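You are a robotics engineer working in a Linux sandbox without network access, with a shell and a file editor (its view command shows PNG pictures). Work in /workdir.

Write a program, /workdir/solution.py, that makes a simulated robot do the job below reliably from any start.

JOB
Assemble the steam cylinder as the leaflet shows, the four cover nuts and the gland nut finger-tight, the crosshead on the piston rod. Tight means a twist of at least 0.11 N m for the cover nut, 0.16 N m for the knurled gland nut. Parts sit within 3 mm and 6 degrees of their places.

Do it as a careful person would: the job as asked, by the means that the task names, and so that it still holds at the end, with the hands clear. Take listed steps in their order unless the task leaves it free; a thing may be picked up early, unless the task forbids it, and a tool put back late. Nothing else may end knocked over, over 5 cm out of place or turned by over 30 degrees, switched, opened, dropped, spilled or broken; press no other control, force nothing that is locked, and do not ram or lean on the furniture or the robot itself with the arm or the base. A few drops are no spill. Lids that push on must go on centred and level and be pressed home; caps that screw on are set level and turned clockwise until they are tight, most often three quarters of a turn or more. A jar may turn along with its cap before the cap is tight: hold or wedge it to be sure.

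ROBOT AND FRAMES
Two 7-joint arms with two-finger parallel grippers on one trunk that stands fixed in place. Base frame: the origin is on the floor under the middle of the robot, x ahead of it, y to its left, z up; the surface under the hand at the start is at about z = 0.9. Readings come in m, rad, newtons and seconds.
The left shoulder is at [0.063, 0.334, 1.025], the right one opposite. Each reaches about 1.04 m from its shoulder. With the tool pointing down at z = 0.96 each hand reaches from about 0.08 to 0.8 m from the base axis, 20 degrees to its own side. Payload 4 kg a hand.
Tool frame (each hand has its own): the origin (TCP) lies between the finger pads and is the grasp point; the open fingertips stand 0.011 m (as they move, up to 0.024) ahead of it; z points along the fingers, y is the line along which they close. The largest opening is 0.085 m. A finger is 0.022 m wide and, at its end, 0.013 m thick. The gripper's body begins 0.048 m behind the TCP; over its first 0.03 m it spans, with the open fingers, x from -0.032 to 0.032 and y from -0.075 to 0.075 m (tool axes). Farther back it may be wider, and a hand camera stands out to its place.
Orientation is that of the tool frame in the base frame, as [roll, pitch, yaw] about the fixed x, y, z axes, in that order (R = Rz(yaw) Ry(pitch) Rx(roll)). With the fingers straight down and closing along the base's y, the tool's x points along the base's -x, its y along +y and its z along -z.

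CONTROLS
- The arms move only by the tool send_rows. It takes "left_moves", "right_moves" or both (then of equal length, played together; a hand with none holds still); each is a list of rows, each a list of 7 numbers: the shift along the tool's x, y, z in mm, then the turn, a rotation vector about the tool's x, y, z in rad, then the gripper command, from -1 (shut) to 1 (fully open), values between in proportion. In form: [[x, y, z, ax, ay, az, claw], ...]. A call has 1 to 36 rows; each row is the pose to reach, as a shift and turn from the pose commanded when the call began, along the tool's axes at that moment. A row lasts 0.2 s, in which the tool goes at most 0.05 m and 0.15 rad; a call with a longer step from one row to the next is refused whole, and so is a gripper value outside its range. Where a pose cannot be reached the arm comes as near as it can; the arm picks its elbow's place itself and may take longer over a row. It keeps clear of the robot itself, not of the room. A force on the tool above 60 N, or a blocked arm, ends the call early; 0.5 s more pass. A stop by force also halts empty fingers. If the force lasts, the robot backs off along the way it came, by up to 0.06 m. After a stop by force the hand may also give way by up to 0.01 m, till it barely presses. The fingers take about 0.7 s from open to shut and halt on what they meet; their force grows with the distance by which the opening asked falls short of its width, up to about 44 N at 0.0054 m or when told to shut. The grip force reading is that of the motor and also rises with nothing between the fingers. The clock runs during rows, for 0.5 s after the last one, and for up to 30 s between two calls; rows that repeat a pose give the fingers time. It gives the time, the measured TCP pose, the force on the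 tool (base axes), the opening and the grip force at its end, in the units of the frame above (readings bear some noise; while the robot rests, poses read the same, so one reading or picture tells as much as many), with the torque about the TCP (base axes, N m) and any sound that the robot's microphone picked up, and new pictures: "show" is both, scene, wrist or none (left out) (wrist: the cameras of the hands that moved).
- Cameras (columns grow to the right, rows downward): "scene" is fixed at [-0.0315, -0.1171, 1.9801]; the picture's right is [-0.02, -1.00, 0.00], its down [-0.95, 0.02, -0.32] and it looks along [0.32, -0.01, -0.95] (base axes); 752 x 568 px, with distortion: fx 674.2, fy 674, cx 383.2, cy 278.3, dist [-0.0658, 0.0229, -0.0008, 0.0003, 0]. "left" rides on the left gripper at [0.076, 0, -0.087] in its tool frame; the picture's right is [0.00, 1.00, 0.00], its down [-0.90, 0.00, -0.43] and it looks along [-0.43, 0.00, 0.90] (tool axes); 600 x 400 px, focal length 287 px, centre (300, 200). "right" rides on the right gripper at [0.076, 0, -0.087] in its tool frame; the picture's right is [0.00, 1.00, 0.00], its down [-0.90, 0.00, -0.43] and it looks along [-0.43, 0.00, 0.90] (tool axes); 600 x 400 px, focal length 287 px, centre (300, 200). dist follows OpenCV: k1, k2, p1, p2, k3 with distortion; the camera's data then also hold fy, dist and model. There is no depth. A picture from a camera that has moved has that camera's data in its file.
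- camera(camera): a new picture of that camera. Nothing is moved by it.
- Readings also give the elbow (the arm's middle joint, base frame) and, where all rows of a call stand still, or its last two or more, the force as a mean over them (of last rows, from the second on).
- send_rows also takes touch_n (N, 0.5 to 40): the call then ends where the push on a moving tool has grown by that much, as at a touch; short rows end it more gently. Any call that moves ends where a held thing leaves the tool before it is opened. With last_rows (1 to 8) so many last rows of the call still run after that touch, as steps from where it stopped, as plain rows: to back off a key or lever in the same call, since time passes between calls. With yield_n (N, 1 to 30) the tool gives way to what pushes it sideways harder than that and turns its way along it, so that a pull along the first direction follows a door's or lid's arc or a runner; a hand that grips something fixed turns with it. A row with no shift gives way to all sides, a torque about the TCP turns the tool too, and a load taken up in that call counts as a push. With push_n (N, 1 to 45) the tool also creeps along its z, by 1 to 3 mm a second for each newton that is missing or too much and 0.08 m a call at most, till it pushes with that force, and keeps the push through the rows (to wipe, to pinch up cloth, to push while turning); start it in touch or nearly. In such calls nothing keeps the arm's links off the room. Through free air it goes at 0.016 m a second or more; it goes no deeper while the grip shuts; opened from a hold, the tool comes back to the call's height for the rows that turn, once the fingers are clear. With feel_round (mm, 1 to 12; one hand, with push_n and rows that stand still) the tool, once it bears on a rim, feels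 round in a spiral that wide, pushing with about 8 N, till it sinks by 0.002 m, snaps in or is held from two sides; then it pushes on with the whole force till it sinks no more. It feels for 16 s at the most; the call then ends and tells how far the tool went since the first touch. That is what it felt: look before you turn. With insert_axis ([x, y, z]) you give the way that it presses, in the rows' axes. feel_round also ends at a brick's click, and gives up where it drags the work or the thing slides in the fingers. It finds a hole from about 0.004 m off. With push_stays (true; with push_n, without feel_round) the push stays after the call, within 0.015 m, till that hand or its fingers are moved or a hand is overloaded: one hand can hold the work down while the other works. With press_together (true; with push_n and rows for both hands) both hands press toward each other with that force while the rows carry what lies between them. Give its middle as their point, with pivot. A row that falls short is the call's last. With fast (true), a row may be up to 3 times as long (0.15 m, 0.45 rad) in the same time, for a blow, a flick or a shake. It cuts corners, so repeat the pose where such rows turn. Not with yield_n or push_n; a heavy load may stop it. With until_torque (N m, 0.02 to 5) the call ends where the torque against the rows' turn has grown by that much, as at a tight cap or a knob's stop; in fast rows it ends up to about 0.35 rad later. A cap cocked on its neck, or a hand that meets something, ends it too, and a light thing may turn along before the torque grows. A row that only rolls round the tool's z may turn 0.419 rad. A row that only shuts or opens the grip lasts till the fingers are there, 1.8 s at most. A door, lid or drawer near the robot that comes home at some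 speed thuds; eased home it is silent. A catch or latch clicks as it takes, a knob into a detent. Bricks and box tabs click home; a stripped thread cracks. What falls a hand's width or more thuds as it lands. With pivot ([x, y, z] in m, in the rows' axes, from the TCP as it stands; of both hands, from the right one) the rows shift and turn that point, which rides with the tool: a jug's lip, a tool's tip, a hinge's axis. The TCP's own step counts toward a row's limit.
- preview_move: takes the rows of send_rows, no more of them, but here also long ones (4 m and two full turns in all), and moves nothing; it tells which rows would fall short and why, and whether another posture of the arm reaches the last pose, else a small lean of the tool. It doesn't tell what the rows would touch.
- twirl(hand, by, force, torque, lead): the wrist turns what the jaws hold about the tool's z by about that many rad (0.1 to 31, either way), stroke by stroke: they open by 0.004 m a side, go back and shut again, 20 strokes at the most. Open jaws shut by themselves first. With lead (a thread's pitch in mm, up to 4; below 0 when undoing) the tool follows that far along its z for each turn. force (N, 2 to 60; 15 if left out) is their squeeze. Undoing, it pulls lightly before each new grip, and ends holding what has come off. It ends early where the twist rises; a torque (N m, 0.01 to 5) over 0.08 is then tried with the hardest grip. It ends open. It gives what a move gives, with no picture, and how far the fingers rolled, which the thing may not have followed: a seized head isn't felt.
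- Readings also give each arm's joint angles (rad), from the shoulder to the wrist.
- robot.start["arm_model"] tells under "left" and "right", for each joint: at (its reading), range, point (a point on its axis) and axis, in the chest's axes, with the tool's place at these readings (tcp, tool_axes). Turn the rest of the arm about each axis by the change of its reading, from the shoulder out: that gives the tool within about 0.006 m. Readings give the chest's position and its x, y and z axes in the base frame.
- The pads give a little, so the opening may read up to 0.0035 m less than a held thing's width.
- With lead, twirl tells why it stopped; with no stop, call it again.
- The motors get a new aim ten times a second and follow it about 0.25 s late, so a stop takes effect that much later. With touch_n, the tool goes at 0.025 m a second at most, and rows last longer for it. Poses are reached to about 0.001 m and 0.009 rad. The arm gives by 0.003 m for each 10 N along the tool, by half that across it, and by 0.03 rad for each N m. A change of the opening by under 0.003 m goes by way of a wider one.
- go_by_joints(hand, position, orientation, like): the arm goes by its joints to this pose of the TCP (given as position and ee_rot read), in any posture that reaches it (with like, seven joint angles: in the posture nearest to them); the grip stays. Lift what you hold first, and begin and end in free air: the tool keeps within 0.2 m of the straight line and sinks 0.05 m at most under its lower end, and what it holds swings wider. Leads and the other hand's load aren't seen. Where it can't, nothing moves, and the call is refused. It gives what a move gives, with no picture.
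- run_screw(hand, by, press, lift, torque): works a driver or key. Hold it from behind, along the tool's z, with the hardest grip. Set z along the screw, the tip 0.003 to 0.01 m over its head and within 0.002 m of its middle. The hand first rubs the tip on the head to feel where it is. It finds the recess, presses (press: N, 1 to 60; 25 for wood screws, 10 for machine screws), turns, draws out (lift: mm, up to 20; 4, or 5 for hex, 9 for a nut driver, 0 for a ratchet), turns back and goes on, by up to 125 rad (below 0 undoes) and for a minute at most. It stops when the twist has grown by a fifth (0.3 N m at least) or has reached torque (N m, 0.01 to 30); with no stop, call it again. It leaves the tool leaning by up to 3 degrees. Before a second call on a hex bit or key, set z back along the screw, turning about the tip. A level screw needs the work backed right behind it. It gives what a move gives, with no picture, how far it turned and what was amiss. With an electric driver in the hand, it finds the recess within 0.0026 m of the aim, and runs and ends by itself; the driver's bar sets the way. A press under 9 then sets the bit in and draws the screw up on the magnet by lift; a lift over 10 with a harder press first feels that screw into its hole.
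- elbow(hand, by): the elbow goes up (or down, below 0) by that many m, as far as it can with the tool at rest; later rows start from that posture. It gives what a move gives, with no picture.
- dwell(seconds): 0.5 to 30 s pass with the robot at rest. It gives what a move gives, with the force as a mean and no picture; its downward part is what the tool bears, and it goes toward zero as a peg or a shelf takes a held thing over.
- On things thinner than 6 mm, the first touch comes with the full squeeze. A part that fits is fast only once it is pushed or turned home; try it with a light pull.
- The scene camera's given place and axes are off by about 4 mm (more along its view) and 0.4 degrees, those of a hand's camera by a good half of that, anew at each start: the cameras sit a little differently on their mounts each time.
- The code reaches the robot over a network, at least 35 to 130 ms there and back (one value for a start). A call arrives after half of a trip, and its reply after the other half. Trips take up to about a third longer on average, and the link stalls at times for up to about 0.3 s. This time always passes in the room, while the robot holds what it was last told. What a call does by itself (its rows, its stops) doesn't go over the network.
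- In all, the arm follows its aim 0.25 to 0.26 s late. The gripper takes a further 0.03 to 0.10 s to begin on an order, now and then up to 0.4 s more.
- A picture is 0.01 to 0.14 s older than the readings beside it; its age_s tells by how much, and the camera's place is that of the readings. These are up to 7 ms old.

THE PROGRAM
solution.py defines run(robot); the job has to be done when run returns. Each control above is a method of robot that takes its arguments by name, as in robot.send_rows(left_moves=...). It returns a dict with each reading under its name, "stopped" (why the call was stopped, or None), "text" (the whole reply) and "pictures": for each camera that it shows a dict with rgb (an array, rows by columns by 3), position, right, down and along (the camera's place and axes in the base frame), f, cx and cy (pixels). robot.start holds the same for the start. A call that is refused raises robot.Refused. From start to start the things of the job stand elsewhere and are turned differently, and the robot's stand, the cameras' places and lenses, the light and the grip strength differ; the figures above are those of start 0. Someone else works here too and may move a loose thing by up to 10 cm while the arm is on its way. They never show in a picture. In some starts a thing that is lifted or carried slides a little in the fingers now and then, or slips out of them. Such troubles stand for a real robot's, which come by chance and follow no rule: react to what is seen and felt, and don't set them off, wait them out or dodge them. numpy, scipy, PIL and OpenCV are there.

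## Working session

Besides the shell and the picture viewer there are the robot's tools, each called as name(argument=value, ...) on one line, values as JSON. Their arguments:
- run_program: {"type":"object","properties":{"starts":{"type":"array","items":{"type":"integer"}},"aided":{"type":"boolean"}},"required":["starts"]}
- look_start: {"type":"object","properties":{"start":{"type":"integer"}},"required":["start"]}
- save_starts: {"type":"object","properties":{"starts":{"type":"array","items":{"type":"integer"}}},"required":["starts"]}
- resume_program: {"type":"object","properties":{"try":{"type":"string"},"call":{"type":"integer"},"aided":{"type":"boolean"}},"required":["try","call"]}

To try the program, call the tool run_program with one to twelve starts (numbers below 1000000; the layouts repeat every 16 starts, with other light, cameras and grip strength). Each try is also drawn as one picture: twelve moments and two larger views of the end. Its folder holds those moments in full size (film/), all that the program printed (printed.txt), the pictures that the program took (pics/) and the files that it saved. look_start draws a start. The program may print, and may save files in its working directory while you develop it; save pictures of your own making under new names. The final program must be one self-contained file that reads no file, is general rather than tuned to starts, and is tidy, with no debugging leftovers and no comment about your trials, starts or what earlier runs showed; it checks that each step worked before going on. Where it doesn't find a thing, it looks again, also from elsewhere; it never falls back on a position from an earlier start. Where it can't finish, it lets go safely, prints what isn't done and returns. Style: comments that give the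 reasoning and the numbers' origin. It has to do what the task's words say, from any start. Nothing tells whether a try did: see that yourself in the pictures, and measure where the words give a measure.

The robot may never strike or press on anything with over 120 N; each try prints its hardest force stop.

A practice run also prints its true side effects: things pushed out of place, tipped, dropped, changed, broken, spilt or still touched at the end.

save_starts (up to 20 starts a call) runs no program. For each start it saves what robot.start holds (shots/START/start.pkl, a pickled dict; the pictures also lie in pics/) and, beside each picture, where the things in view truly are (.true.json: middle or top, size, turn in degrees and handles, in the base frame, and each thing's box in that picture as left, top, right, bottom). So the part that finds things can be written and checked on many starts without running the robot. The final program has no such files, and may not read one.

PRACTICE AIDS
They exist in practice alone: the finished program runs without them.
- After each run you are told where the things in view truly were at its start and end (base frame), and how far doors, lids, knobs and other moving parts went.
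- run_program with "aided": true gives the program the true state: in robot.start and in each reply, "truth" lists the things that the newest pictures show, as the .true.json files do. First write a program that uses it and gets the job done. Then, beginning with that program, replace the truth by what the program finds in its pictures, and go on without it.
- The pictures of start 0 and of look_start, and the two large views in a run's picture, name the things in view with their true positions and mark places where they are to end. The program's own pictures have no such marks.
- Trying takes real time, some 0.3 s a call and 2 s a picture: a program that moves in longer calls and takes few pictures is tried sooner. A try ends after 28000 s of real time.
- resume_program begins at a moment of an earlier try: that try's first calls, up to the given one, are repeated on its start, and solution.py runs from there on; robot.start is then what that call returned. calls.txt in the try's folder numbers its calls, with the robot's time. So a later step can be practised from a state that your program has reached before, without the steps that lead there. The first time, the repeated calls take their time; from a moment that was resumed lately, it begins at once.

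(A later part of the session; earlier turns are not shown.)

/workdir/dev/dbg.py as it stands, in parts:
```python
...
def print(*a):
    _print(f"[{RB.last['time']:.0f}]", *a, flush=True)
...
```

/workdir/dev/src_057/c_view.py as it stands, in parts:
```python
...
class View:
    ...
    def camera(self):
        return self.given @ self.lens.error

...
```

View /workdir/v/m.png

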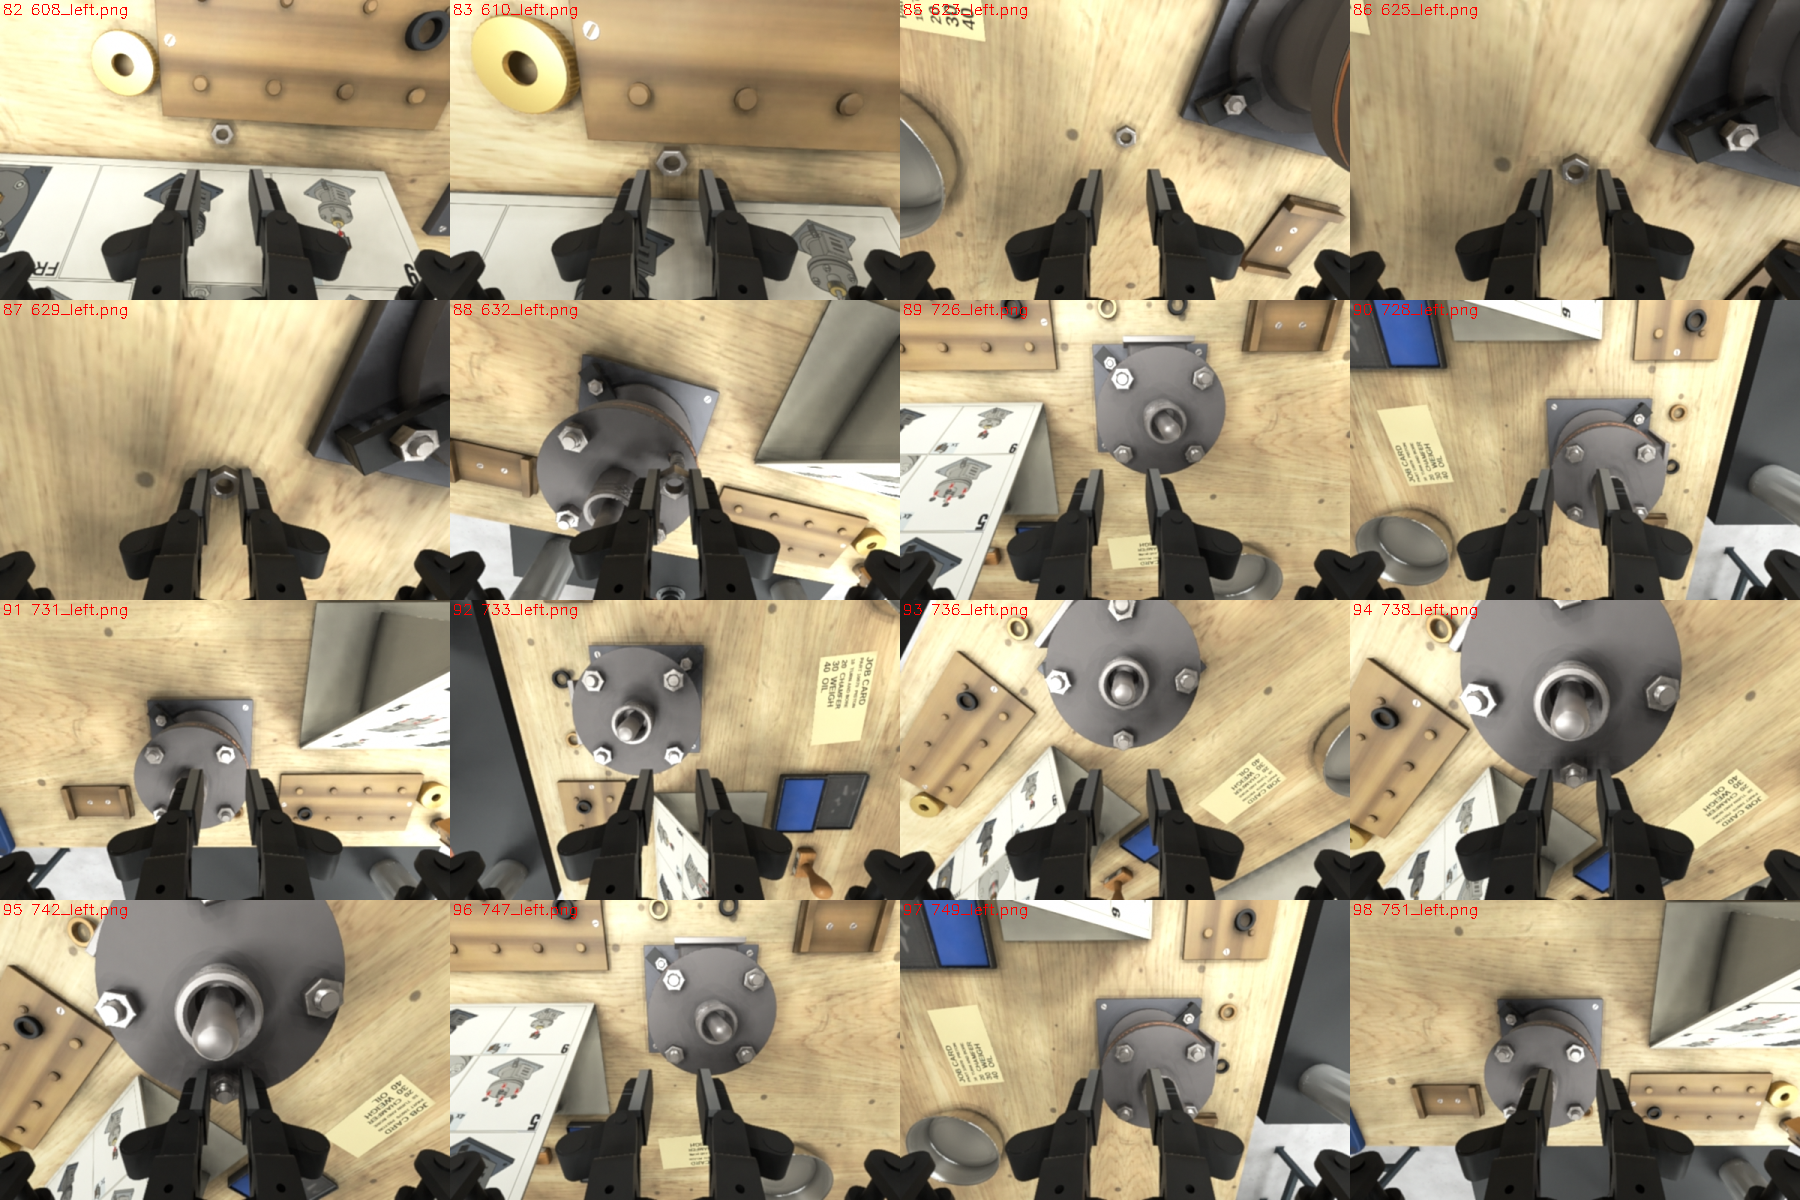

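```bash
cd /workdir && sed -n '/    def roll_of/,/^# ----.*grasp/p' solution.py | sed -n '1,175p'; sed -n '565,600p' runs/057_start707/calls.txt | awk '{printf "%s:%s%s ", $1,$2,($4=="send_rows"?"":"("$4")")}'
```

```text
    def roll_of(self, frames):
        """The last joint's angle, counted about the tool's z."""
        return self.sign * self.joints(frames)[0][..., 6]

    def with_roll(self, frame, roll):
        return frame @ spun(roll - self.roll_of(frame))

    # ---- plain moves

    def _send(self, rows, **options):
        claw = np.clip(2 * self.opening / WIDE_OPEN - 1, -1, 1)
        rows = [[*map(float, row), float(claw)] for row in rows]
        self._read(self.robot.send_rows(**{f"{self.side}_moves": rows}, **options))

    def follow(self, frames, **options):
        """Pass through the poses, one per row. Tells whether the last one was come to."""
        for first in range(0, len(frames), 36):
            part, start = frames[first:first + 36], self.aim
            self._send([np.r_[within(start, frame[:3, 3]) / MM, turn_between(start, frame)]
                        for frame in part], **options)
            self.aim = part[-1]
            if self.stopped:
                self.aim = self.tool
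                if "row's line" in self.stopped:    # after a touch the aim stays on the path
                    way = unit(part[-1][:3, 3] - start[:3, 3])
                    self.aim = shifted(start, way * (way @ (self.tool - start)[:3, 3]))
                return False
        return True

    def line(self, goal, step=0.03, **options):
        """Go straight to a pose, `step` per row."""
        shift, twist = (goal - self.aim)[:3, 3], turn_between(self.aim, goal)
        count = max(1, int(np.ceil(max(length(shift) / step, length(twist) / 0.14))))
        return self.follow([shifted(self.aim, shift * part) @ pose(rotation=turn(twist * part))
                            for part in np.arange(1, count + 1) / count], **options)

    def shift(self, vector, **options):
        return self.line(shifted(self.aim, vector), **options)

    def grip(self, opening):
        self.opening = opening
        self._send([np.zeros(6)])
        if self.stopped:
            self.aim = self.tool

    def settle(self, goal, point=np.zeros(3)):
        """Go to a pose and nudge till a point that rides with the tool is right, seen from above:
        friction in the joints leaves the hand up to 1 mm off."""
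        offset = np.zeros(3)
        for _ in range(5):
            self.line(shifted(goal, offset), step=0.01)
            error = (carried(goal, point) - carried(self.tool, point)) * (1, 1, 0)
            if length(error) < 0.5 * MM:
                break
            offset = 0.5 * offset + 0.8 * error

    def touch(self, way, force):
        """Shift by `way` at 10 mm/s, at most till the push has grown by `force`; True at a touch."""
        return not self.shift(way, step=2 * MM, touch_n=force)

    def feel_round(self, force):
        """Push down and spiral out to 4 mm, till the held part finds its way on."""
        self._send([np.zeros(6)] * 2, push_n=force, feel_round=4)
        self.aim = self.tool

    def rub(self, way, force):
        """Shift by `way` at 10 mm/s while pressing along the fingers."""
        self.shift(way, step=2 * MM, push_n=force)
        self.aim = self.tool

    def withdraw(self, distance):
        if distance > MM:
            self.line(backed(self.aim, distance), step=0.012)

    def holds(self):
        return abs(self.width - self.held_width) < 3.5 * MM

    def check_hold(self):
        if not self.holds():
            raise Trouble(f"the {self.held.shape.name} has slipped out of the fingers")

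    def release(self):
        self.held, self.cant = None, 0.0
        self.grip(self.pinch.opening)

    def canted(self, frame):
        """A pose of the tool, leaned by `cant` about the underside of the held part."""
        pivot = self.held.frame[:3, 3]
        return frame @ pose(pivot, turn(self.cant * X)) @ pose(-pivot)

    def unwind(self, goal):
        """Roll back to a pose on the same axis; the last joint never goes through its stop."""
        self.roll(self.roll_of(goal) - self.roll_of(self.aim), within(self.aim, goal[:3, 3])[2])
        if length((self.aim - goal)[:3, 3]) > 0.3 * MM or length(turn_between(self.aim, goal)) > 0.004:
            self.line(goal)

    def twist(self, readings):
        """The torque against a clockwise roll, as the mean of readings that scatter by 0.03 N m."""
        torques = [self.torque]
        while len(torques) < readings:
            self._read(self.robot.dwell(seconds=0.5))
            torques.append(self.torque)
        return -np.mean(torques, 0) @ self.tool[:3, 2]

    def roll(self, angle, sink=0.0, **options):
        """Turn about the fingers' axis, sinking along it. A row that hardly shifts may turn 0.419 rad."""
        count = 1 + int(abs(angle) / (0.41 if abs(sink) < 0.3 * MM * abs(angle) else 0.14))
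        self._send([np.array([0, 0, sink / MM, 0, 0, angle]) * (row + 1) / count
                    for row in range(count)], **options)
        self.aim = self.tool if self.stopped else self.aim @ pose(sink * Z, turn(angle * Z))
        return not self.stopped

    def look(self):
        return View(self.robot.camera(camera=self.side)["pictures"][self.side], self.lens, self.width)

    # ---- planned moves

    def cloud(self):
        """Points on the hand and on what it holds, as in hand_points."""
        hand = hand_points(max(self.opening, self.width))
        if self.held is None:
            return hand
        load = carried(self.held.frame, self.held.shape.skin)
        return np.vstack([hand, np.c_[load, np.full(len(load), 2 * MM)]])

    def _leg(self, start, end):
        """Rows along a straight line, with the last joint turning evenly, never through its stop."""
        rolls = self.roll_of([start, end])
        shift = (end - start)[:3, 3]
        swing = length(end[:3, 2] - start[:3, 2]) + abs(rolls[1] - rolls[0])
        count = max(1, int(np.ceil(max(length(shift) / 0.04, swing / 0.13))))
        while True:
            frames = [self.with_roll(pointed(shifted(start, shift * part),
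                                             unit(start[:3, 2] + (end - start)[:3, 2] * part)),
                                     rolls[0] + (rolls[1] - rolls[0]) * part)
                      for part in np.arange(1, count) / count] + [end]
            if max(length(turn_between(a, b)) for a, b in zip([start] + frames, frames)) < 0.147:
                return frames
            count += 1 + count // 8

    def _raised(self, frame, height, like=None):
        """A pose with the fingers down above `frame`, drawn in toward the shoulder till in reach.
        Its last joint stands as at `frame`, or at `like`. A canted hand keeps its lean."""
        roll = np.clip(self.roll_of(frame if like is None else like), -2.8, 2.8)
        place = frame[:3, 3] - frame[:3, 2] * np.clip(height - frame[2, 3], 0, 0.1)
        place[2] = max(place[2], height)
        towards = unit((self.shoulder - place) * (1, 1, 0))
        rotation = frame[:3, :3] if self.cant else FINGERS_DOWN
        options = [self.with_roll(pose(place + towards * pull, rotation), roll)
                   for pull in np.arange(0, 0.2, 0.02)]
        return options[np.argmax(self.reaches(options))]

    def _rows(self, corners, cloud, room):
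        """Rows from corner to corner, or None if they leave the arm's reach or come nearer than
        `room` to anything."""
        frames = [frame for a, b in zip(corners, corners[1:]) if not np.allclose(a, b, atol=1e-4)
                  for frame in self._leg(a, b)] or corners[-1:]
        if not self.reaches(frames[-1:] + frames[1:]).all():
            return None
        poses = np.array([(shifted(b, (a - b)[:3, 3] / 2) @ pose(rotation=turn(turn_between(b, a) / 2)), b)
                          for a, b in zip(corners[:1] + frames, frames)]).reshape(-1, 4, 4)
        # At speed the hand cuts corners. So it needs more room once it is no longer over either
        # end, and takes half steps where it has little.
        away = np.min([length(poses[:, :2, 3] - end[:2, 3]) for end in (corners[0], corners[-1])], 0)
        rooms = self.bench.clearance(poses, cloud)
        if (rooms < np.minimum(room + np.maximum(away - 0.05, 0) / 8, 0.018)).any():
            return None
        return list(poses[(rooms < 0.012) | (np.arange(len(poses)) % 2 == 1)])

    def route(self, goal):
        """The lowest way to the goal that stays in reach and clear of all things, or None."""
        cloud, ends = self.cloud(), (self.aim, goal)
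        room = min(0.008, self.bench.clearance(ends, cloud).min() - MM)
        lowest = self.bench.headroom + cloud[:, 2].max()
        heights = lowest + np.array([0, 0.045, 0.09, 0.13, 0.17, 0.22])
565:1003.1 566:1006.9 567:1007.9 568:1009.7 569:1011.9 570:1012.0(camera) 571:1016.2 572:1016.3(camera) 573:1019.4 574:1019.5(camera) 575:1020.4 576:1022.4 577:1023.4 578:1023.5(camera) 579:1025.4 580:1031.0 581:1031.1(camera) 582:1032.4 583:1033.2 584:1034.0 585:1034.8 586:1036.3 587:1037.3 588:1038.9 589:1039.7 590:1040.5 591:1041.3 592:1042.1 593:1042.9 594:1043.9 595:1046.0 596:1047.5 597:1049.5 598:1050.3 599:1051.5 600:1053.5 
```

```bash
cd /workdir && cat dev/dbg.py | head -130; cat dev/tw.sh
```

```text
# ================= development only
import pickle, time, traceback, resource
def wrapped(angle, period=2 * np.pi):
    return (angle + period / 2) % period - period / 2
def yaw_of(frame):
    return np.arctan2(frame[1, 0], frame[0, 0])
_print = print
def print(*a):
    _print(f"[{RB.last['time']:.0f}]", *a, flush=True)
np.set_printoptions(precision=1, suppress=True, linewidth=250)
TN = {'piston with rod':PISTON,'copper gasket':GASKET,'back cover':COVER,'neck bush':BUSH,'packing ring':RING,'crosshead':CROSSHEAD,'cover nut':NUT,'knurled gland nut':GLAND}
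LOG = None
def log(*a):
    LOG.write(f"[{RB.last['time']:.0f}] " + ' '.join(f'{x:.2f}' if isinstance(x, float) else str(x) for x in a) + '\n'); LOG.flush()
class Rb:
    def __init__(s, robot):
        s.r, s.start, s.Refused, s.last, s.truth, s.n, s.pic = robot, robot.start, robot.Refused, robot.start, [], 0, 0
    def __getattr__(s, n):
        def f(**k):
            r = getattr(s.r, n)(**k); s.n += 1
            if n == 'camera':
                s.truth = r.get('truth') or []; s.pic += 1
            else:
                s.last = r
                snd = [l for l in r['text'].split('\n') if 'sound' in l.lower() or 'heard' in l.lower()]
                if snd: log('   SOUND', s.n, snd)
                if r['stopped'] or n not in ('send_rows', 'dwell', 'elbow'):
                    h = 'left' if 'left_moves' in k or k.get('hand') == 'left' else 'right'
                    log('   call', s.n, n, h, {a: b for a, b in k.items() if not a.endswith('moves') and n == 'send_rows'}, (r['stopped'] or '').replace('stopped in ', '').replace('(left hand): ', '').split(';')[0].replace('the force on the tool changed by as much as was asked', 'TOUCH')[:60], 'F', np.array(r[h + '_force']), 'at', np.array(r[h + '_position']) / MM)
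            return r
        return f
def truth_of(thing):
    T = [t for t in RB.truth if TN.get(t['name']) is thing.shape]
    if not T: return 'truth -'
    t = min(T, key=lambda t: length(thing.middle - t['centre']))
    return f"true-est {(t['centre'] - thing.middle) / MM} tilt {t['tilt']} dyaw {wrapped(t['yaw'] - yaw_of(thing.frame) / DEG, thing.shape.period / DEG) if thing.shape.period else 0:.0f} z {t['foot_top_z'][0]}"
def wrap(cls, name, after=None, before=None):
    old = getattr(cls, name)
    def new(self, *a, **k):
        if before: before(self, *a, **k)
        r = old(self, *a, **k)
        if after: after(self, r, *a, **k)
        return r
    setattr(cls, name, new)
def rel(job, thing): return f"{thing.shape.name.split()[-1]}{((thing.middle - job.cylinder.frame[:3, 3]) / MM).round().astype(int).tolist()}{'T%.0f' % (lean_of(thing.frame) / DEG) if lean_of(thing.frame) > .05 else ''} {thing.score:.2f}"
def note(job, what, *a):
    arm = job.left
    if what == 'grip':
        seen, view = a; h = np.linalg.inv(view.tool) @ seen.frame
        log('grip', seen.shape.name, float(seen.score), 'pic', RB.pic, 'd', (h - arm.held.frame)[:3, 3] / MM, 'turn', turn_between(pose(rotation=arm.held.frame[:3, :3].T), pose(rotation=h[:3, :3].T)) / -DEG, truth_of(seen), 'w', arm.width / MM)
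    elif what == 'seated':
        seen, part = a; log('seated', part.shape.name, float(seen.score), (seen.middle - part.middle) / MM, float(lean_of(seen.frame) / DEG), truth_of(part))
    elif what == 'slide': log('slide gate', a[0] / MM, 'gap', a[1] / MM, 'F', np.array(RB.last["left_force"]))
    elif what == 'measure': log('measure', a[0].shape.name, float(a[0].score), (a[0].middle - a[1].middle) / MM)
    elif what == 'drag':
        p, ar, tool, way = a; log('drag', rel(job, p), ar.side, 'z', tool[:3, 2] * 100, 'x', tool[:3, 0] * 100, 'way', way / MM, 'cpu', time.process_time())
    elif what == 'proud':
        if a[0] > .003: arm.look()
        log('proud', a[0] / MM, [(t['name'], t['centre'], t['tilt']) for t in RB.truth if a[0] > .003 and t['centre'][2] > 1.0 and t['name'] in ('neck bush', 'packing ring')])
    else: log(what, *[round(x, 3) if isinstance(x, float) else x for x in a], 'tq', float(arm.torque[2]), 'F', np.array(RB.last["left_force"]), 'w', arm.width / MM, 'g', RB.last['left_grip_force'], 'roll', float(arm.roll_of(arm.tool)))
Station.note = note
wrap(Station, 'sight', lambda j, r, arm, p: log('sight', rel(j, p), 'pic', RB.pic, 'moved', r / MM, truth_of(p)))
def stock_log(j, r, views, middle, half):
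    T = {(t['name'], tuple(t['centre'])): t for v in views for t in getattr(v, 'truth', []) if t['name'] in TN}.values()
    known = [p for p in j.bench.things if p.shape.name in [s.name for s in PARTS]]
    def match(p, t): return TN[t['name']].name == p.shape.name and length(p.middle - t['centre']) < (.005 if p.shape.reach < .05 else .015)
    old = getattr(j, 'old', [])
    log('stock', RB.pic, ' '.join(rel(j, p) for p in j.loose() if not any(length(p.middle - o) < .002 for o in old)), 'missing', [s.name for s in PARTS if j.missing(s)],
        'UNSEEN', [(t['name'], ((t['centre'] - j.cylinder.frame[:3, 3]) / MM).round().astype(int).tolist(), t['tilt']) for t in T if not any(match(p, t) for p in known)],
        'GHOST', [rel(j, p) for p in j.loose() if (np.abs(p.middle - middle)[:2] < half).all() and not any(match(p, t) for t in T)])
    j.old = [p.middle for p in j.loose()]
wrap(Station, 'take_stock', stock_log)
wrap(Station, 'find_fixtures', lambda j, r: log('fixtures', j.cylinder.score, j.leaflet.score, 'pics', RB.pic))
wrap(Station, 'survey', lambda j, r: log('survey', j.cylinder.frame[:3, 3] / MM, yaw_of(j.cylinder.frame) / DEG, rel(j, j.leaflet), [rel(j, t) for t in j.bench.things if t.shape is BOARD], 'cpu', time.process_time(), 'MB', resource.getrusage(0).ru_maxrss // 1024))
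wrap(Station, 'take', lambda j, r, p, g: log('took', r, g.arm.width / MM), lambda j, p, g: log('take', rel(j, p), g.arm.side, 'cost', float(g.cost), 'lean', float(180 - lean_of(g.tool) / DEG), 'cpu', time.process_time()))
wrap(Station, 'set_down', lambda j, r, arm: log('set down', rel(j, r)))
_trouble = Trouble.__init__
def _t(s, m, place=None):
    _trouble(s, m, place); log('TROUBLE', m, 'pic', RB.pic, 'call', RB.n)
Trouble.__init__ = _t
import os
_attempt = Assembly.attempt
def attempt(self, *a):
    try: return _attempt(self, *a)
    except Hopeless: raise
    except Exception:
        _print(traceback.format_exc()); raise
Assembly.attempt = attempt
START = int(os.getcwd().rsplit('start', 1)[-1]) if 'start' in os.getcwd() else -1
_look = Arm.look
def look(self):
    pic = self.robot.camera(camera=self.side)['pictures'][self.side]
    v = View(pic, self.lens, self.width); v.n, v.side, v.truth = RB.pic, self.side, RB.truth
    v.raw = dict(pic, rgb=cv2.imencode('.png', pic['rgb'])[1]); return v
Arm.look = look
def dump(j, views, *a):
    if j.fitted or getattr(j, 'dumps', 0):
        pickle.dump(dict(things=[(t.shape.name, t.frame, t in j.fitted) for t in j.bench.things], args=a, lens={x.side: (x.lens.mount, x.lens.error) for x in j.arms},
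                     views=[(v.raw, v.side, v.opening, v.n, v.truth) for v in views]), open(f'stock{RB.pic}.pkl', 'wb'))
    j.dumps = 1
wrap(Station, 'take_stock', None, dump)
_run = run
def run(robot):
    global RB, LOG
    RB, LOG = Rb(robot), open('log.txt', 'w')
    try:
        _run(RB)
    finally:
        log('end cpu', time.process_time(), 'MB', resource.getrusage(0).ru_maxrss // 1024, 'pics', RB.pic, 'calls', RB.n)
#!/bin/bash
# twists of each tightening
for r in "$@"; do echo -n "$r: "; grep -a "\] tight" runs/$r/log.txt | awk '{ if ($3==0) printf "| "; printf "%s ", $5 }'; echo; done
```

```bash
cd /workdir && cat > solution.py <<'EOF'
def run(robot):
    keys = ("time", "left_position", "left_gripper_width", "left_grip_force", "left_torque", "left_force", "stopped")
    print(robot.start["text"][:1500])
    for k in range(2):
        r = robot.dwell(seconds=0.5)
        print({k: r[k] for k in keys})
    robot.camera(camera="left")
EOF
```

```text
(no output)
```

resume_program(try="057_start707", call=667, aided=true)

```text
start 707: the program ran to its end; ended at 1177 s after 3 calls; force stops 0; side effects: none; picture: runs/058_start707/film.png
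truly, at the start (base frame, m): piston with rod middle [0.654, 0.279, 0.972], turned 107.0 degrees; copper gasket middle [0.411, 0.36, 0.915], turned -90.0 degrees; back cover middle [0.52, 0.538, 0.922], turned 75.0 degrees; neck bush middle [0.39, 0.126, 0.904], turned 162.0 degrees; packing ring middle [0.386, 0.213, 0.904], turned -58.0 degrees; packing ring middle [0.39, 0.01, 0.912], turned -38.0 degrees; crosshead middle [0.36, -0.236, 0.927], turned -153.0 degrees; cover nut middle [0.403, -0.079, 0.912], turned -176.0 degrees; cover nut middle [0.599, 0.073, 0.904], turned -40.0 degrees; cover nut middle [0.476, -0.125, 0.904], turned 2.0 degrees; cover nut middle [0.501, 0.07, 0.904], turned -126.0 degrees; knurled gland nut middle [0.424, -0.198, 0.908], turned -90.0 degrees; cylinder leaflet middle [0.602, -0.18, 1.033], turned -90.0 degrees; second fitting bench drawer middle [0.518, -0.123, 0.777], slid to 0.0 (shut 0.0, open 0.445)
truly, at the end (base frame, m): copper gasket middle [0.505, 0.18, 1.001], turned -90.0 degrees; back cover middle [0.506, 0.18, 1.02], turned 0.0 degrees; neck bush middle [0.39, 0.126, 0.904], turned 162.0 degrees; packing ring middle [0.386, 0.213, 0.904], turned -58.0 degrees; packing ring middle [0.39, 0.01, 0.912], turned -38.0 degrees; crosshead middle [0.36, -0.236, 0.927], turned -153.0 degrees; cover nut middle [0.403, -0.079, 0.912], turned -176.0 degrees; cover nut middle [0.622, 0.286, 0.904], turned -16.0 degrees; cover nut middle [0.476, -0.125, 0.904], turned 2.0 degrees; cover nut middle [0.541, 0.311, 0.904], turned -104.0 degrees; knurled gland nut middle [0.424, -0.198, 0.908], turned -90.0 degrees; steel parts dish middle [0.826, 0.35, 0.921], turned -90.0 degrees; cylinder leaflet middle [0.602, -0.18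, 1.033], turned -90.0 degrees; left fitting bench drawer middle [0.518, 0.431, 0.777], slid to 0.0 (shut 0.0, open 0.445); second fitting bench drawer middle [0.518, -0.123, 0.777], slid to 0.0 (shut 0.0, open 0.445); chip brush middle [0.486, -0.56, 0.908], turned 5.0 degrees
truly, parts that move: second fitting bench drawer slides from 0 (shut) to 445 (open) mm: 0 at the start, 0 to 0 on the way, 0 at the end; left fitting bench drawer slides from 0 (shut) to 445 (open) mm: 0 at the start, 0 to 0 on the way, 0 at the end
time: 1174.8
left_position: [0.5706, 0.1752, 1.0625]
left_ee_rot: [3.131, -0.06, -0.409]
left_force: [0.1, 0.3, 0.5]
left_mean force: [-0.05, -0.29, 0.12]
left_torque: [-0.02, 0.03, 0.0]
left_gripper_width: 0.0
left_grip_force: 19.0
left_joint angles: [0.485, 0.51, 0.37, 1.15, -0.202, 1.457, 0.262]
left_elbow: [0.2452, 0.2393, 1.3873]
right_position: [0.209, -0.5499, 1.2188]
right_ee_rot: [-3.142, 0.0, -2.965]
right_force: [0.6, 0.3, 0.8]
right_mean force: [-0.04, 0.19, -0.21]
right_torque: [-0.01, 0.0, -0.02]
right_gripper_width: 0.0853
right_grip_force: 0.0
right_joint angles: [-0.824, -0.093, 0.134, 1.391, 0.012, 1.843, -2.004]
right_elbow: [0.0291, -0.304, 1.443]
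left joints allow a turn about the tool's z of: [3.142, -3.665]
chest position: [-0.0, -0.0, 1.0248]
chest axes: [[1.0, 0.0, 0.0], [0.0, 1.0, 0.0], [0.0, 0.0, 1.0]]
{'time': 1175.9, 'left_position': [0.5707, 0.1752, 1.0625], 'left_gripper_width': 0.0, 'left_grip_force': 19.8, 'left_torque': [0.01, 0.01, 0.01], 'left_force': [0.1, 0.3, 0.2], 'stopped': None}
{'time': 1177.0, 'left_position': [0.5706, 0.1752, 1.0625], 'left_gripper_width': 0.0, 'left_grip_force': 19.0, 'left_torque': [-0.01, -0.01, 0.05], 'left_force': [-0.6, 0.5, -0.1], 'stopped': None}
```

```bash
cd /workdir; cp dev/sol_057.py solution.py; wc -l src/*.py; cat src/g_job.py
```

```text
   107 src/a_head.py
   302 src/b_shapes.py
   194 src/c_view.py
   239 src/c_wfit.py
   335 src/d_arm.py
   187 src/e_grasp.py
   440 src/f_station.py
   303 src/g_job.py
  2107 total
# ------------------------------------------------------------------------------------ the job

# Heights above the bench, measured on the cylinder and by assembling it (m).
FLANGE, STUD_TOP, BORE_BOTTOM, ROD_TOP = 0.100, 0.127, 0.022, 0.167
COVER_SEAT, COVER_TOP, BOX_TOP = 0.098, 0.113, 0.143
NUT_START, GLAND_START, GLAND_SEAT, CROSSHEAD_SEAT = 0.122, 0.139, 0.133, 0.151
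PITCH = 1.5 * MM
# The twists asked for, plus three times the scatter of the mean reading. The weakest grip slips at 0.24.
NUT_TWIST, GLAND_TWIST = 0.11 + 0.065, 0.16 + 0.065


class Assembly(Station):
    """The steps of the leaflet. Each finds its part in the left hand and leaves the hand clear."""

    def seat(self, height, at=np.zeros(3), yaw=0.0):
        return self.cylinder.frame @ pose(at + height * Z, turn(yaw * Z))

    def bring(self, seats, gate):
        """Carry the held part to 15 mm above the height at which it first meets something, over the
        handiest of some equally good seats. Gives that seat."""
        arm = self.left

        def tools(seat):
            tool = seat @ np.linalg.inv(arm.held.frame)
            return [arm.canted(shifted(tool, (self.place(0, 0, gate + 0.015) - seat[:3, 3]) * Z)), tool]

        for seat in sorted(seats, key=lambda seat: abs(arm.roll_of(tools(seat)[0]) - arm.roll_of(arm.aim))):
            try:
                if arm.reaches(tools(seat)).all() and arm.travel(tools(seat)[0]):
                    if not self.sight_held(arm, HELD):
                        raise Trouble(f"the {arm.held.shape.name} has shifted or tipped in the fingers")
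                    return seat
            except Trouble:
                # Lost right above its seat, it may well have fallen into place, as the next check will show.
                if arm.holds() or length((arm.tool - tools(seat)[0])[:2, 3]) > 0.012:
                    raise
                return seat
        raise Trouble(f"there is no clear way to the cylinder with the {arm.held.shape.name}")

    def slide_on(self, seat, gates, force, slack=6 * MM):
        """Lower the held part till its underside is at the seat. `gates` are the heights at which it
        may catch on an edge: just above each the hand is set right, and on one it feels round. It counts
        as down within `slack`, or in the end within a third of the last gate: it may slide in the fingers."""
        arm, name = self.left, self.left.held.shape.name

        def gap():
            return carried(arm.tool, arm.held.frame[:3, 3])[2] - seat[2, 3]

        def tool(above, yaw=0.0):
            return shifted(seat, above * Z) @ spun(yaw) @ np.linalg.inv(arm.held.frame)

        heights = [self.place(0, 0, gate)[2] - seat[2, 3] for gate in gates]
        try:
            arm.check_hold()
            arm.line(tool(heights[0] + 4 * MM), step=5 * MM, touch_n=force)
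            for gate, after in zip(heights, heights[1:] + [-6 * MM]):
                for yaw in np.array([0, 0, 1.2, -1.2]) * DEG:
                    arm.settle(tool(gate + 4 * MM, yaw), arm.held.frame[:3, 3])
                    depth = gap() - after - 4 * MM
                    if arm.touch(-depth * Z, force) and gap() > max(after + 5 * MM, slack):
                        arm.check_hold()
                        arm.feel_round(force + 2)
                        arm.touch(-max(gap() - after - 4 * MM, MM) * Z, force)
                    arm.check_hold()
                    self.note("slide", gate, gap())
                    if gap() < max(after + 6 * MM, slack):
                        break
                if gap() > max(after + 6 * MM, slack, gate / 3):
                    raise Trouble(f"the {name} sticks {gap() / MM:.0f} mm above its place")
        except Trouble:
            if arm.holds():         # else it may well have fallen into place, as the next check will show
                arm.withdraw(heights[0] + 0.015 - gap())
                raise

    def let_go(self, seat, rise):
        """Open, count the part as fitted, and lift the hand clear."""
        part = Thing(self.left.held.shape, seat)
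        self.left.release()
        self.bench.things.append(part)
        self.fitted.append(part)
        self.left.withdraw(rise)
        return part

    def not_fitted(self, part, why):
        """Count a part as lost again; gives the trouble to be raised."""
        self.fitted.remove(part)
        self.bench.things.remove(part)
        return Trouble(f"the {part.shape.name} {why}", part.middle)

    def confirm(self, part):
        """Pictures from two or more sides must show the part within 2 mm and 4 degrees of its seat."""
        views, bearing = [], np.arctan2(*(self.cylinder.middle - part.middle)[1::-1])
        for swing in (-0.8, 0.8, 2.4, -2.4):
            view = self.left.look_at(part.middle, bearing + swing, 0.22, 35 * DEG)
            views += [view] if view else []
            if len(views) >= 2:
                seen = refine(part, views, self.bench, LEANING)
                self.note("seated", seen, part)
                askew = turn_between(part.frame, seen.frame)[:3 if part.shape.period else 2]
                placed = length(seen.middle - part.middle) < 2 * MM and length(askew) < 4 * DEG
                if (seen.score > FAINT and placed
                        and (part.shape is not GASKET or is_copper(part, views, self.bench))):
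                    return
        raise self.not_fitted(part, "does not sit in its place")

    def fit_gasket(self):
        seat = self.bring([self.seat(FLANGE, yaw=quarter * np.pi / 2) for quarter in range(4)], STUD_TOP)
        # The fingertips reach below the gasket and must stop short of the flange, so it drops the rest.
        below = fingertip(self.left.width) - self.left.held.frame[2, 3]
        self.slide_on(shifted(seat, (max(below, 0) + 4 * MM) * Z), [STUD_TOP], 3)
        self.confirm(self.let_go(seat, 0.04))

    def fit_piston(self):
        seat = self.bring([self.seat(BORE_BOTTOM, yaw=yaw) for yaw in np.arange(8) * np.pi / 4], STUD_TOP)
        self.slide_on(seat, [FLANGE], 8, slack=0.012)
        self.confirm(self.let_go(seat, HOVER))
        self.bench.headroom = self.bench.height + CROSSHEAD.height + 0.015

    def fit_cover(self):
        seat = self.bring([self.seat(COVER_SEAT, yaw=quarter * np.pi / 2) for quarter in range(4)], ROD_TOP)
        self.slide_on(seat, [ROD_TOP, STUD_TOP - 3 * MM], 8, slack=2.5 * MM)
        self.confirm(self.let_go(seat, 0.06))

    def tighten(self, torque):
        """Turn the nut between the open fingers on by small steps, till three readings in a row come to
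        `torque` on average. False if it still runs freely, or if the pads ride over its corners first."""
        arm, twists = self.left, []
        idle = arm.twist(4)
        arm.grip(0.0)
        for step in range(14):
            arm.roll(3 * DEG)
            twists.append(arm.twist(1) - idle)
            self.note("tight", step, idle, twists[-1])
            if sum(twists[-3:]) > 3 * torque:
                return True
            if step > 5 and twists[-1] < torque / 4:
                break
        return False

    def screw(self, nut, start, sweep, torque):
        """Run the nut down in strokes of `sweep` from the tool pose `start`, tighten it, and lift
        the hand clear. Gives how far it has gone down its thread."""
        arm, width, turned = self.left, self.left.pinch.width, 0.0
        # If it fell from the fingers on the way down, it may lie under them.
        if length((start - arm.aim)[:3, 3]) > 8 * MM and not arm.line(start, step=2 * MM, touch_n=5):
            arm.withdraw(0.06)
            raise self.not_fitted(nut, "has missed its thread")
        arm.settle(start)
        for _ in range(int(10 * 2 * np.pi / sweep)):        # the longest thread has six turns
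            # A light grip for the first turn, which lets the nut find its thread.
            arm.grip(width - 2.5 * MM if turned < 2 * np.pi else 0.0)
            if not width - 1.5 * MM < arm.width < width + 3.5 * MM:
                break
            # A stop takes effect late, and the hand then swings back: this only finds the seat.
            free = arm.roll(sweep, PITCH * sweep / (2 * np.pi), until_torque=0.15)
            self.note("stroke", _, free)
            angle = arm.roll_of(arm.aim) - arm.roll_of(start)
            turned += angle
            arm.grip(width + 8 * MM)
            if not free:
                arm.unwind(start @ spun(angle % (60 * DEG)))        # back by whole faces of a hexagon
                tight = self.tighten(torque)
                arm.grip(width + 8 * MM)
                if tight:
                    nut.frame = pose(nut.frame[:3, 3], arm.aim[:3, :3] @ FINGERS_DOWN @ turn(np.pi / 2 * Z))
                    arm.withdraw(0.06)
                    return PITCH * turned / (2 * np.pi)
            arm.unwind(start)
        arm.grip(width + 8 * MM)
        arm.withdraw(0.06)
        raise self.not_fitted(nut, "has not taken to its thread")

    def fit_nut(self):
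        """The nuts go on crosswise. The knuckles would meet the piston rod if the fingers closed
        toward it, so each stroke runs from 60 degrees before the tangent to 60 degrees past it."""
        arm = self.left
        stud = STUDS[[0, 2, 1, 3][sum(part.shape is NUT for part in self.fitted)]] * MM
        bearing, sweep = np.arctan2(stud[1], stud[0]), 120 * DEG
        starts = [self.seat(COVER_TOP + 3 * MM + fingertip(0.017), stud, bearing + side + sweep / 2)
                  @ pose(rotation=FINGERS_DOWN) for side in (0, np.pi)]
        start = min(starts, key=lambda start: abs(arm.roll_of(start @ spun(sweep / 2))))
        seat = pose(self.place(*stud[:2], NUT_START), start[:3, :3] @ arm.held.frame[:3, :3])
        self.slide_on(self.bring([seat], STUD_TOP), [STUD_TOP], 3, slack=2.5 * MM)
        nut = self.let_go(shifted(seat, (COVER_TOP - NUT_START) * Z), 0.0)
        if self.screw(nut, start, sweep, NUT_TWIST) < NUT_START - COVER_TOP - PITCH:
            self.confirm(nut)

    def fit_packing(self):
        """A bush or ring is taken down the rod to the stuffing box, let fall in, and pressed flush."""
        arm = self.left
        seat = self.bring([self.seat(BOX_TOP, yaw=yaw) for yaw in np.arange(8) * np.pi / 4], ROD_TOP)
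        self.slide_on(seat, [ROD_TOP], 3)
        dropped = not arm.holds()
        part = self.let_go(shifted(seat, -0.01 * Z), 0.012)
        if dropped:                 # it has gone down the rod, unless it is to be found elsewhere
            self.bench.things.remove(part)
            known = self.loose()
            for search in (lambda: self.look_round(part.middle), self.look_everywhere):
                search()
                if not self.missing(part.shape) and any(
                        new not in known and new.score > CLEAR for new in self.loose(part.shape)):
                    self.fitted.remove(part)
                    raise Trouble(f"the {part.shape.name} has fallen beside the rod")
            self.bench.things.append(part)
        else:
            self.press_packing()

    def press_packing(self):
        """Press on its face till the fingertips rest on the stuffing box. If it has caught on the
        rim, let it and the rod come free, and press again from other sides."""
        arm = self.left
        above = self.seat(BOX_TOP + 0.012 + fingertip(0.017)) @ pose(rotation=FINGERS_DOWN)
        for force in (8, 8, 14, 20, 25):
            arm.grip(0.017)         # just round the rod
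            arm.touch(-0.018 * Z, force)
            proud = arm.tool[2, 3] - fingertip(arm.width) - self.place(0, 0, BOX_TOP)[2]
            self.note("proud", proud)
            if proud < 3 * MM:
                return arm.withdraw(0.045)
            arm.grip(0.033)
            arm.withdraw(0.012 - proud)
            roll = arm.roll_of(arm.aim)
            arm.settle(arm.with_roll(above, roll - np.copysign(60 * DEG, roll)))
        arm.withdraw(0.045)
        raise Hopeless(f"the packing stands {proud / MM:.0f} mm out of the stuffing box")

    def fit_gland(self):
        """Nothing is in the fingers' way up here, so each stroke takes most of the wrist's range."""
        arm, sweep = self.left, 280 * DEG
        around = self.seat(GLAND_START - 2 * MM + fingertip(0.045)) @ pose(rotation=FINGERS_DOWN)
        start = arm.with_roll(around, -sweep / 2)
        seat = pose(self.place(0, 0, GLAND_START), start[:3, :3] @ arm.held.frame[:3, :3])
        self.slide_on(self.bring([seat], ROD_TOP), [ROD_TOP - 0.01], 4)
        gland = self.let_go(shifted(seat, (GLAND_SEAT - GLAND_START) * Z), 0.0)
        self.screw(gland, start, sweep, GLAND_TWIST)
        self.confirm(gland)

    def fit_crosshead(self):
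        """The leaflet shows it with its pin hole toward the cylinder's port face."""
        seat = self.bring([self.seat(CROSSHEAD_SEAT, yaw=yaw) for yaw in (np.pi / 2, -np.pi / 2)], ROD_TOP)
        self.slide_on(seat, [ROD_TOP], 6)
        if self.left.holds():
            self.left.touch(-5 * MM * Z, 12)
        self.confirm(self.let_go(seat, 0.05))

    def clear_surroundings(self):
        """With the cover on, the hand no longer fits beside the cylinder: find and move such parts first."""
        if not self.tries and any(self.missing(shape) > 0 for shape in PARTS):
            self.look_everywhere(0.04)
        covered = Bench()
        for _ in range(12):
            covered.things = self.bench.things + [Thing(COVER, self.seat(COVER_SEAT))]
            for part in sorted(self.loose(), key=lambda part: -length(part.middle - self.cylinder.middle)):
                if part.shape is not COVER and length((part.middle - self.cylinder.middle)[:2]) < 0.16:
                    grasp = best_grasp([self.left], part, covered, only_square=True)
                    if grasp is None or grasp.cost > 5:
                        self.shift_out(part)
                        break
            else:
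                return

    def attempt(self, shape, step):
        """Fetch the part, if any, and do the step; what goes wrong is cleared up and tried again."""
        trouble = None
        for self.tries in range(8):
            try:
                if trouble:
                    self.recover(trouble.place)
                if shape:
                    self.fetch(shape)
                return step()
            except Trouble as new:
                trouble = new
                print(f"trying again: {trouble}")
        raise Hopeless(str(trouble))

    def finish(self):
        """Set down what is held and take both hands away."""
        for arm in self.arms:
            try:
                if arm.held and arm.holds():
                    self.set_down(arm)
                arm.park()
            except Exception as fault:
                print(f"while clearing away: {fault}")


def run(robot):
    job = Assembly(robot)
    steps = ([("finding the things", None, job.survey),
              ("gasket", GASKET, job.fit_gasket), ("piston", PISTON, job.fit_piston),
              ("room round the cylinder", None, job.clear_surroundings), ("back cover", COVER, job.fit_cover)]
             + [(f"cover nut {number}", NUT, job.fit_nut) for number in (1, 2, 3, 4)]
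             + [("neck bush", BUSH, job.fit_packing)]
             + [(f"packing ring {number}", RING, job.fit_packing) for number in (1, 2)]
             + [("gland nut", GLAND, job.fit_gland), ("crosshead", CROSSHEAD, job.fit_crosshead)])
    try:
        while steps:
            job.attempt(*steps[0][1:])
            print(f"done: {steps.pop(0)[0]}")
    except Exception as fault:      # whatever it is, the hands are to be emptied and taken away
        print(f"giving up: {fault}. Not done: {', '.join(step[0] for step in steps)}")
    job.finish()
```

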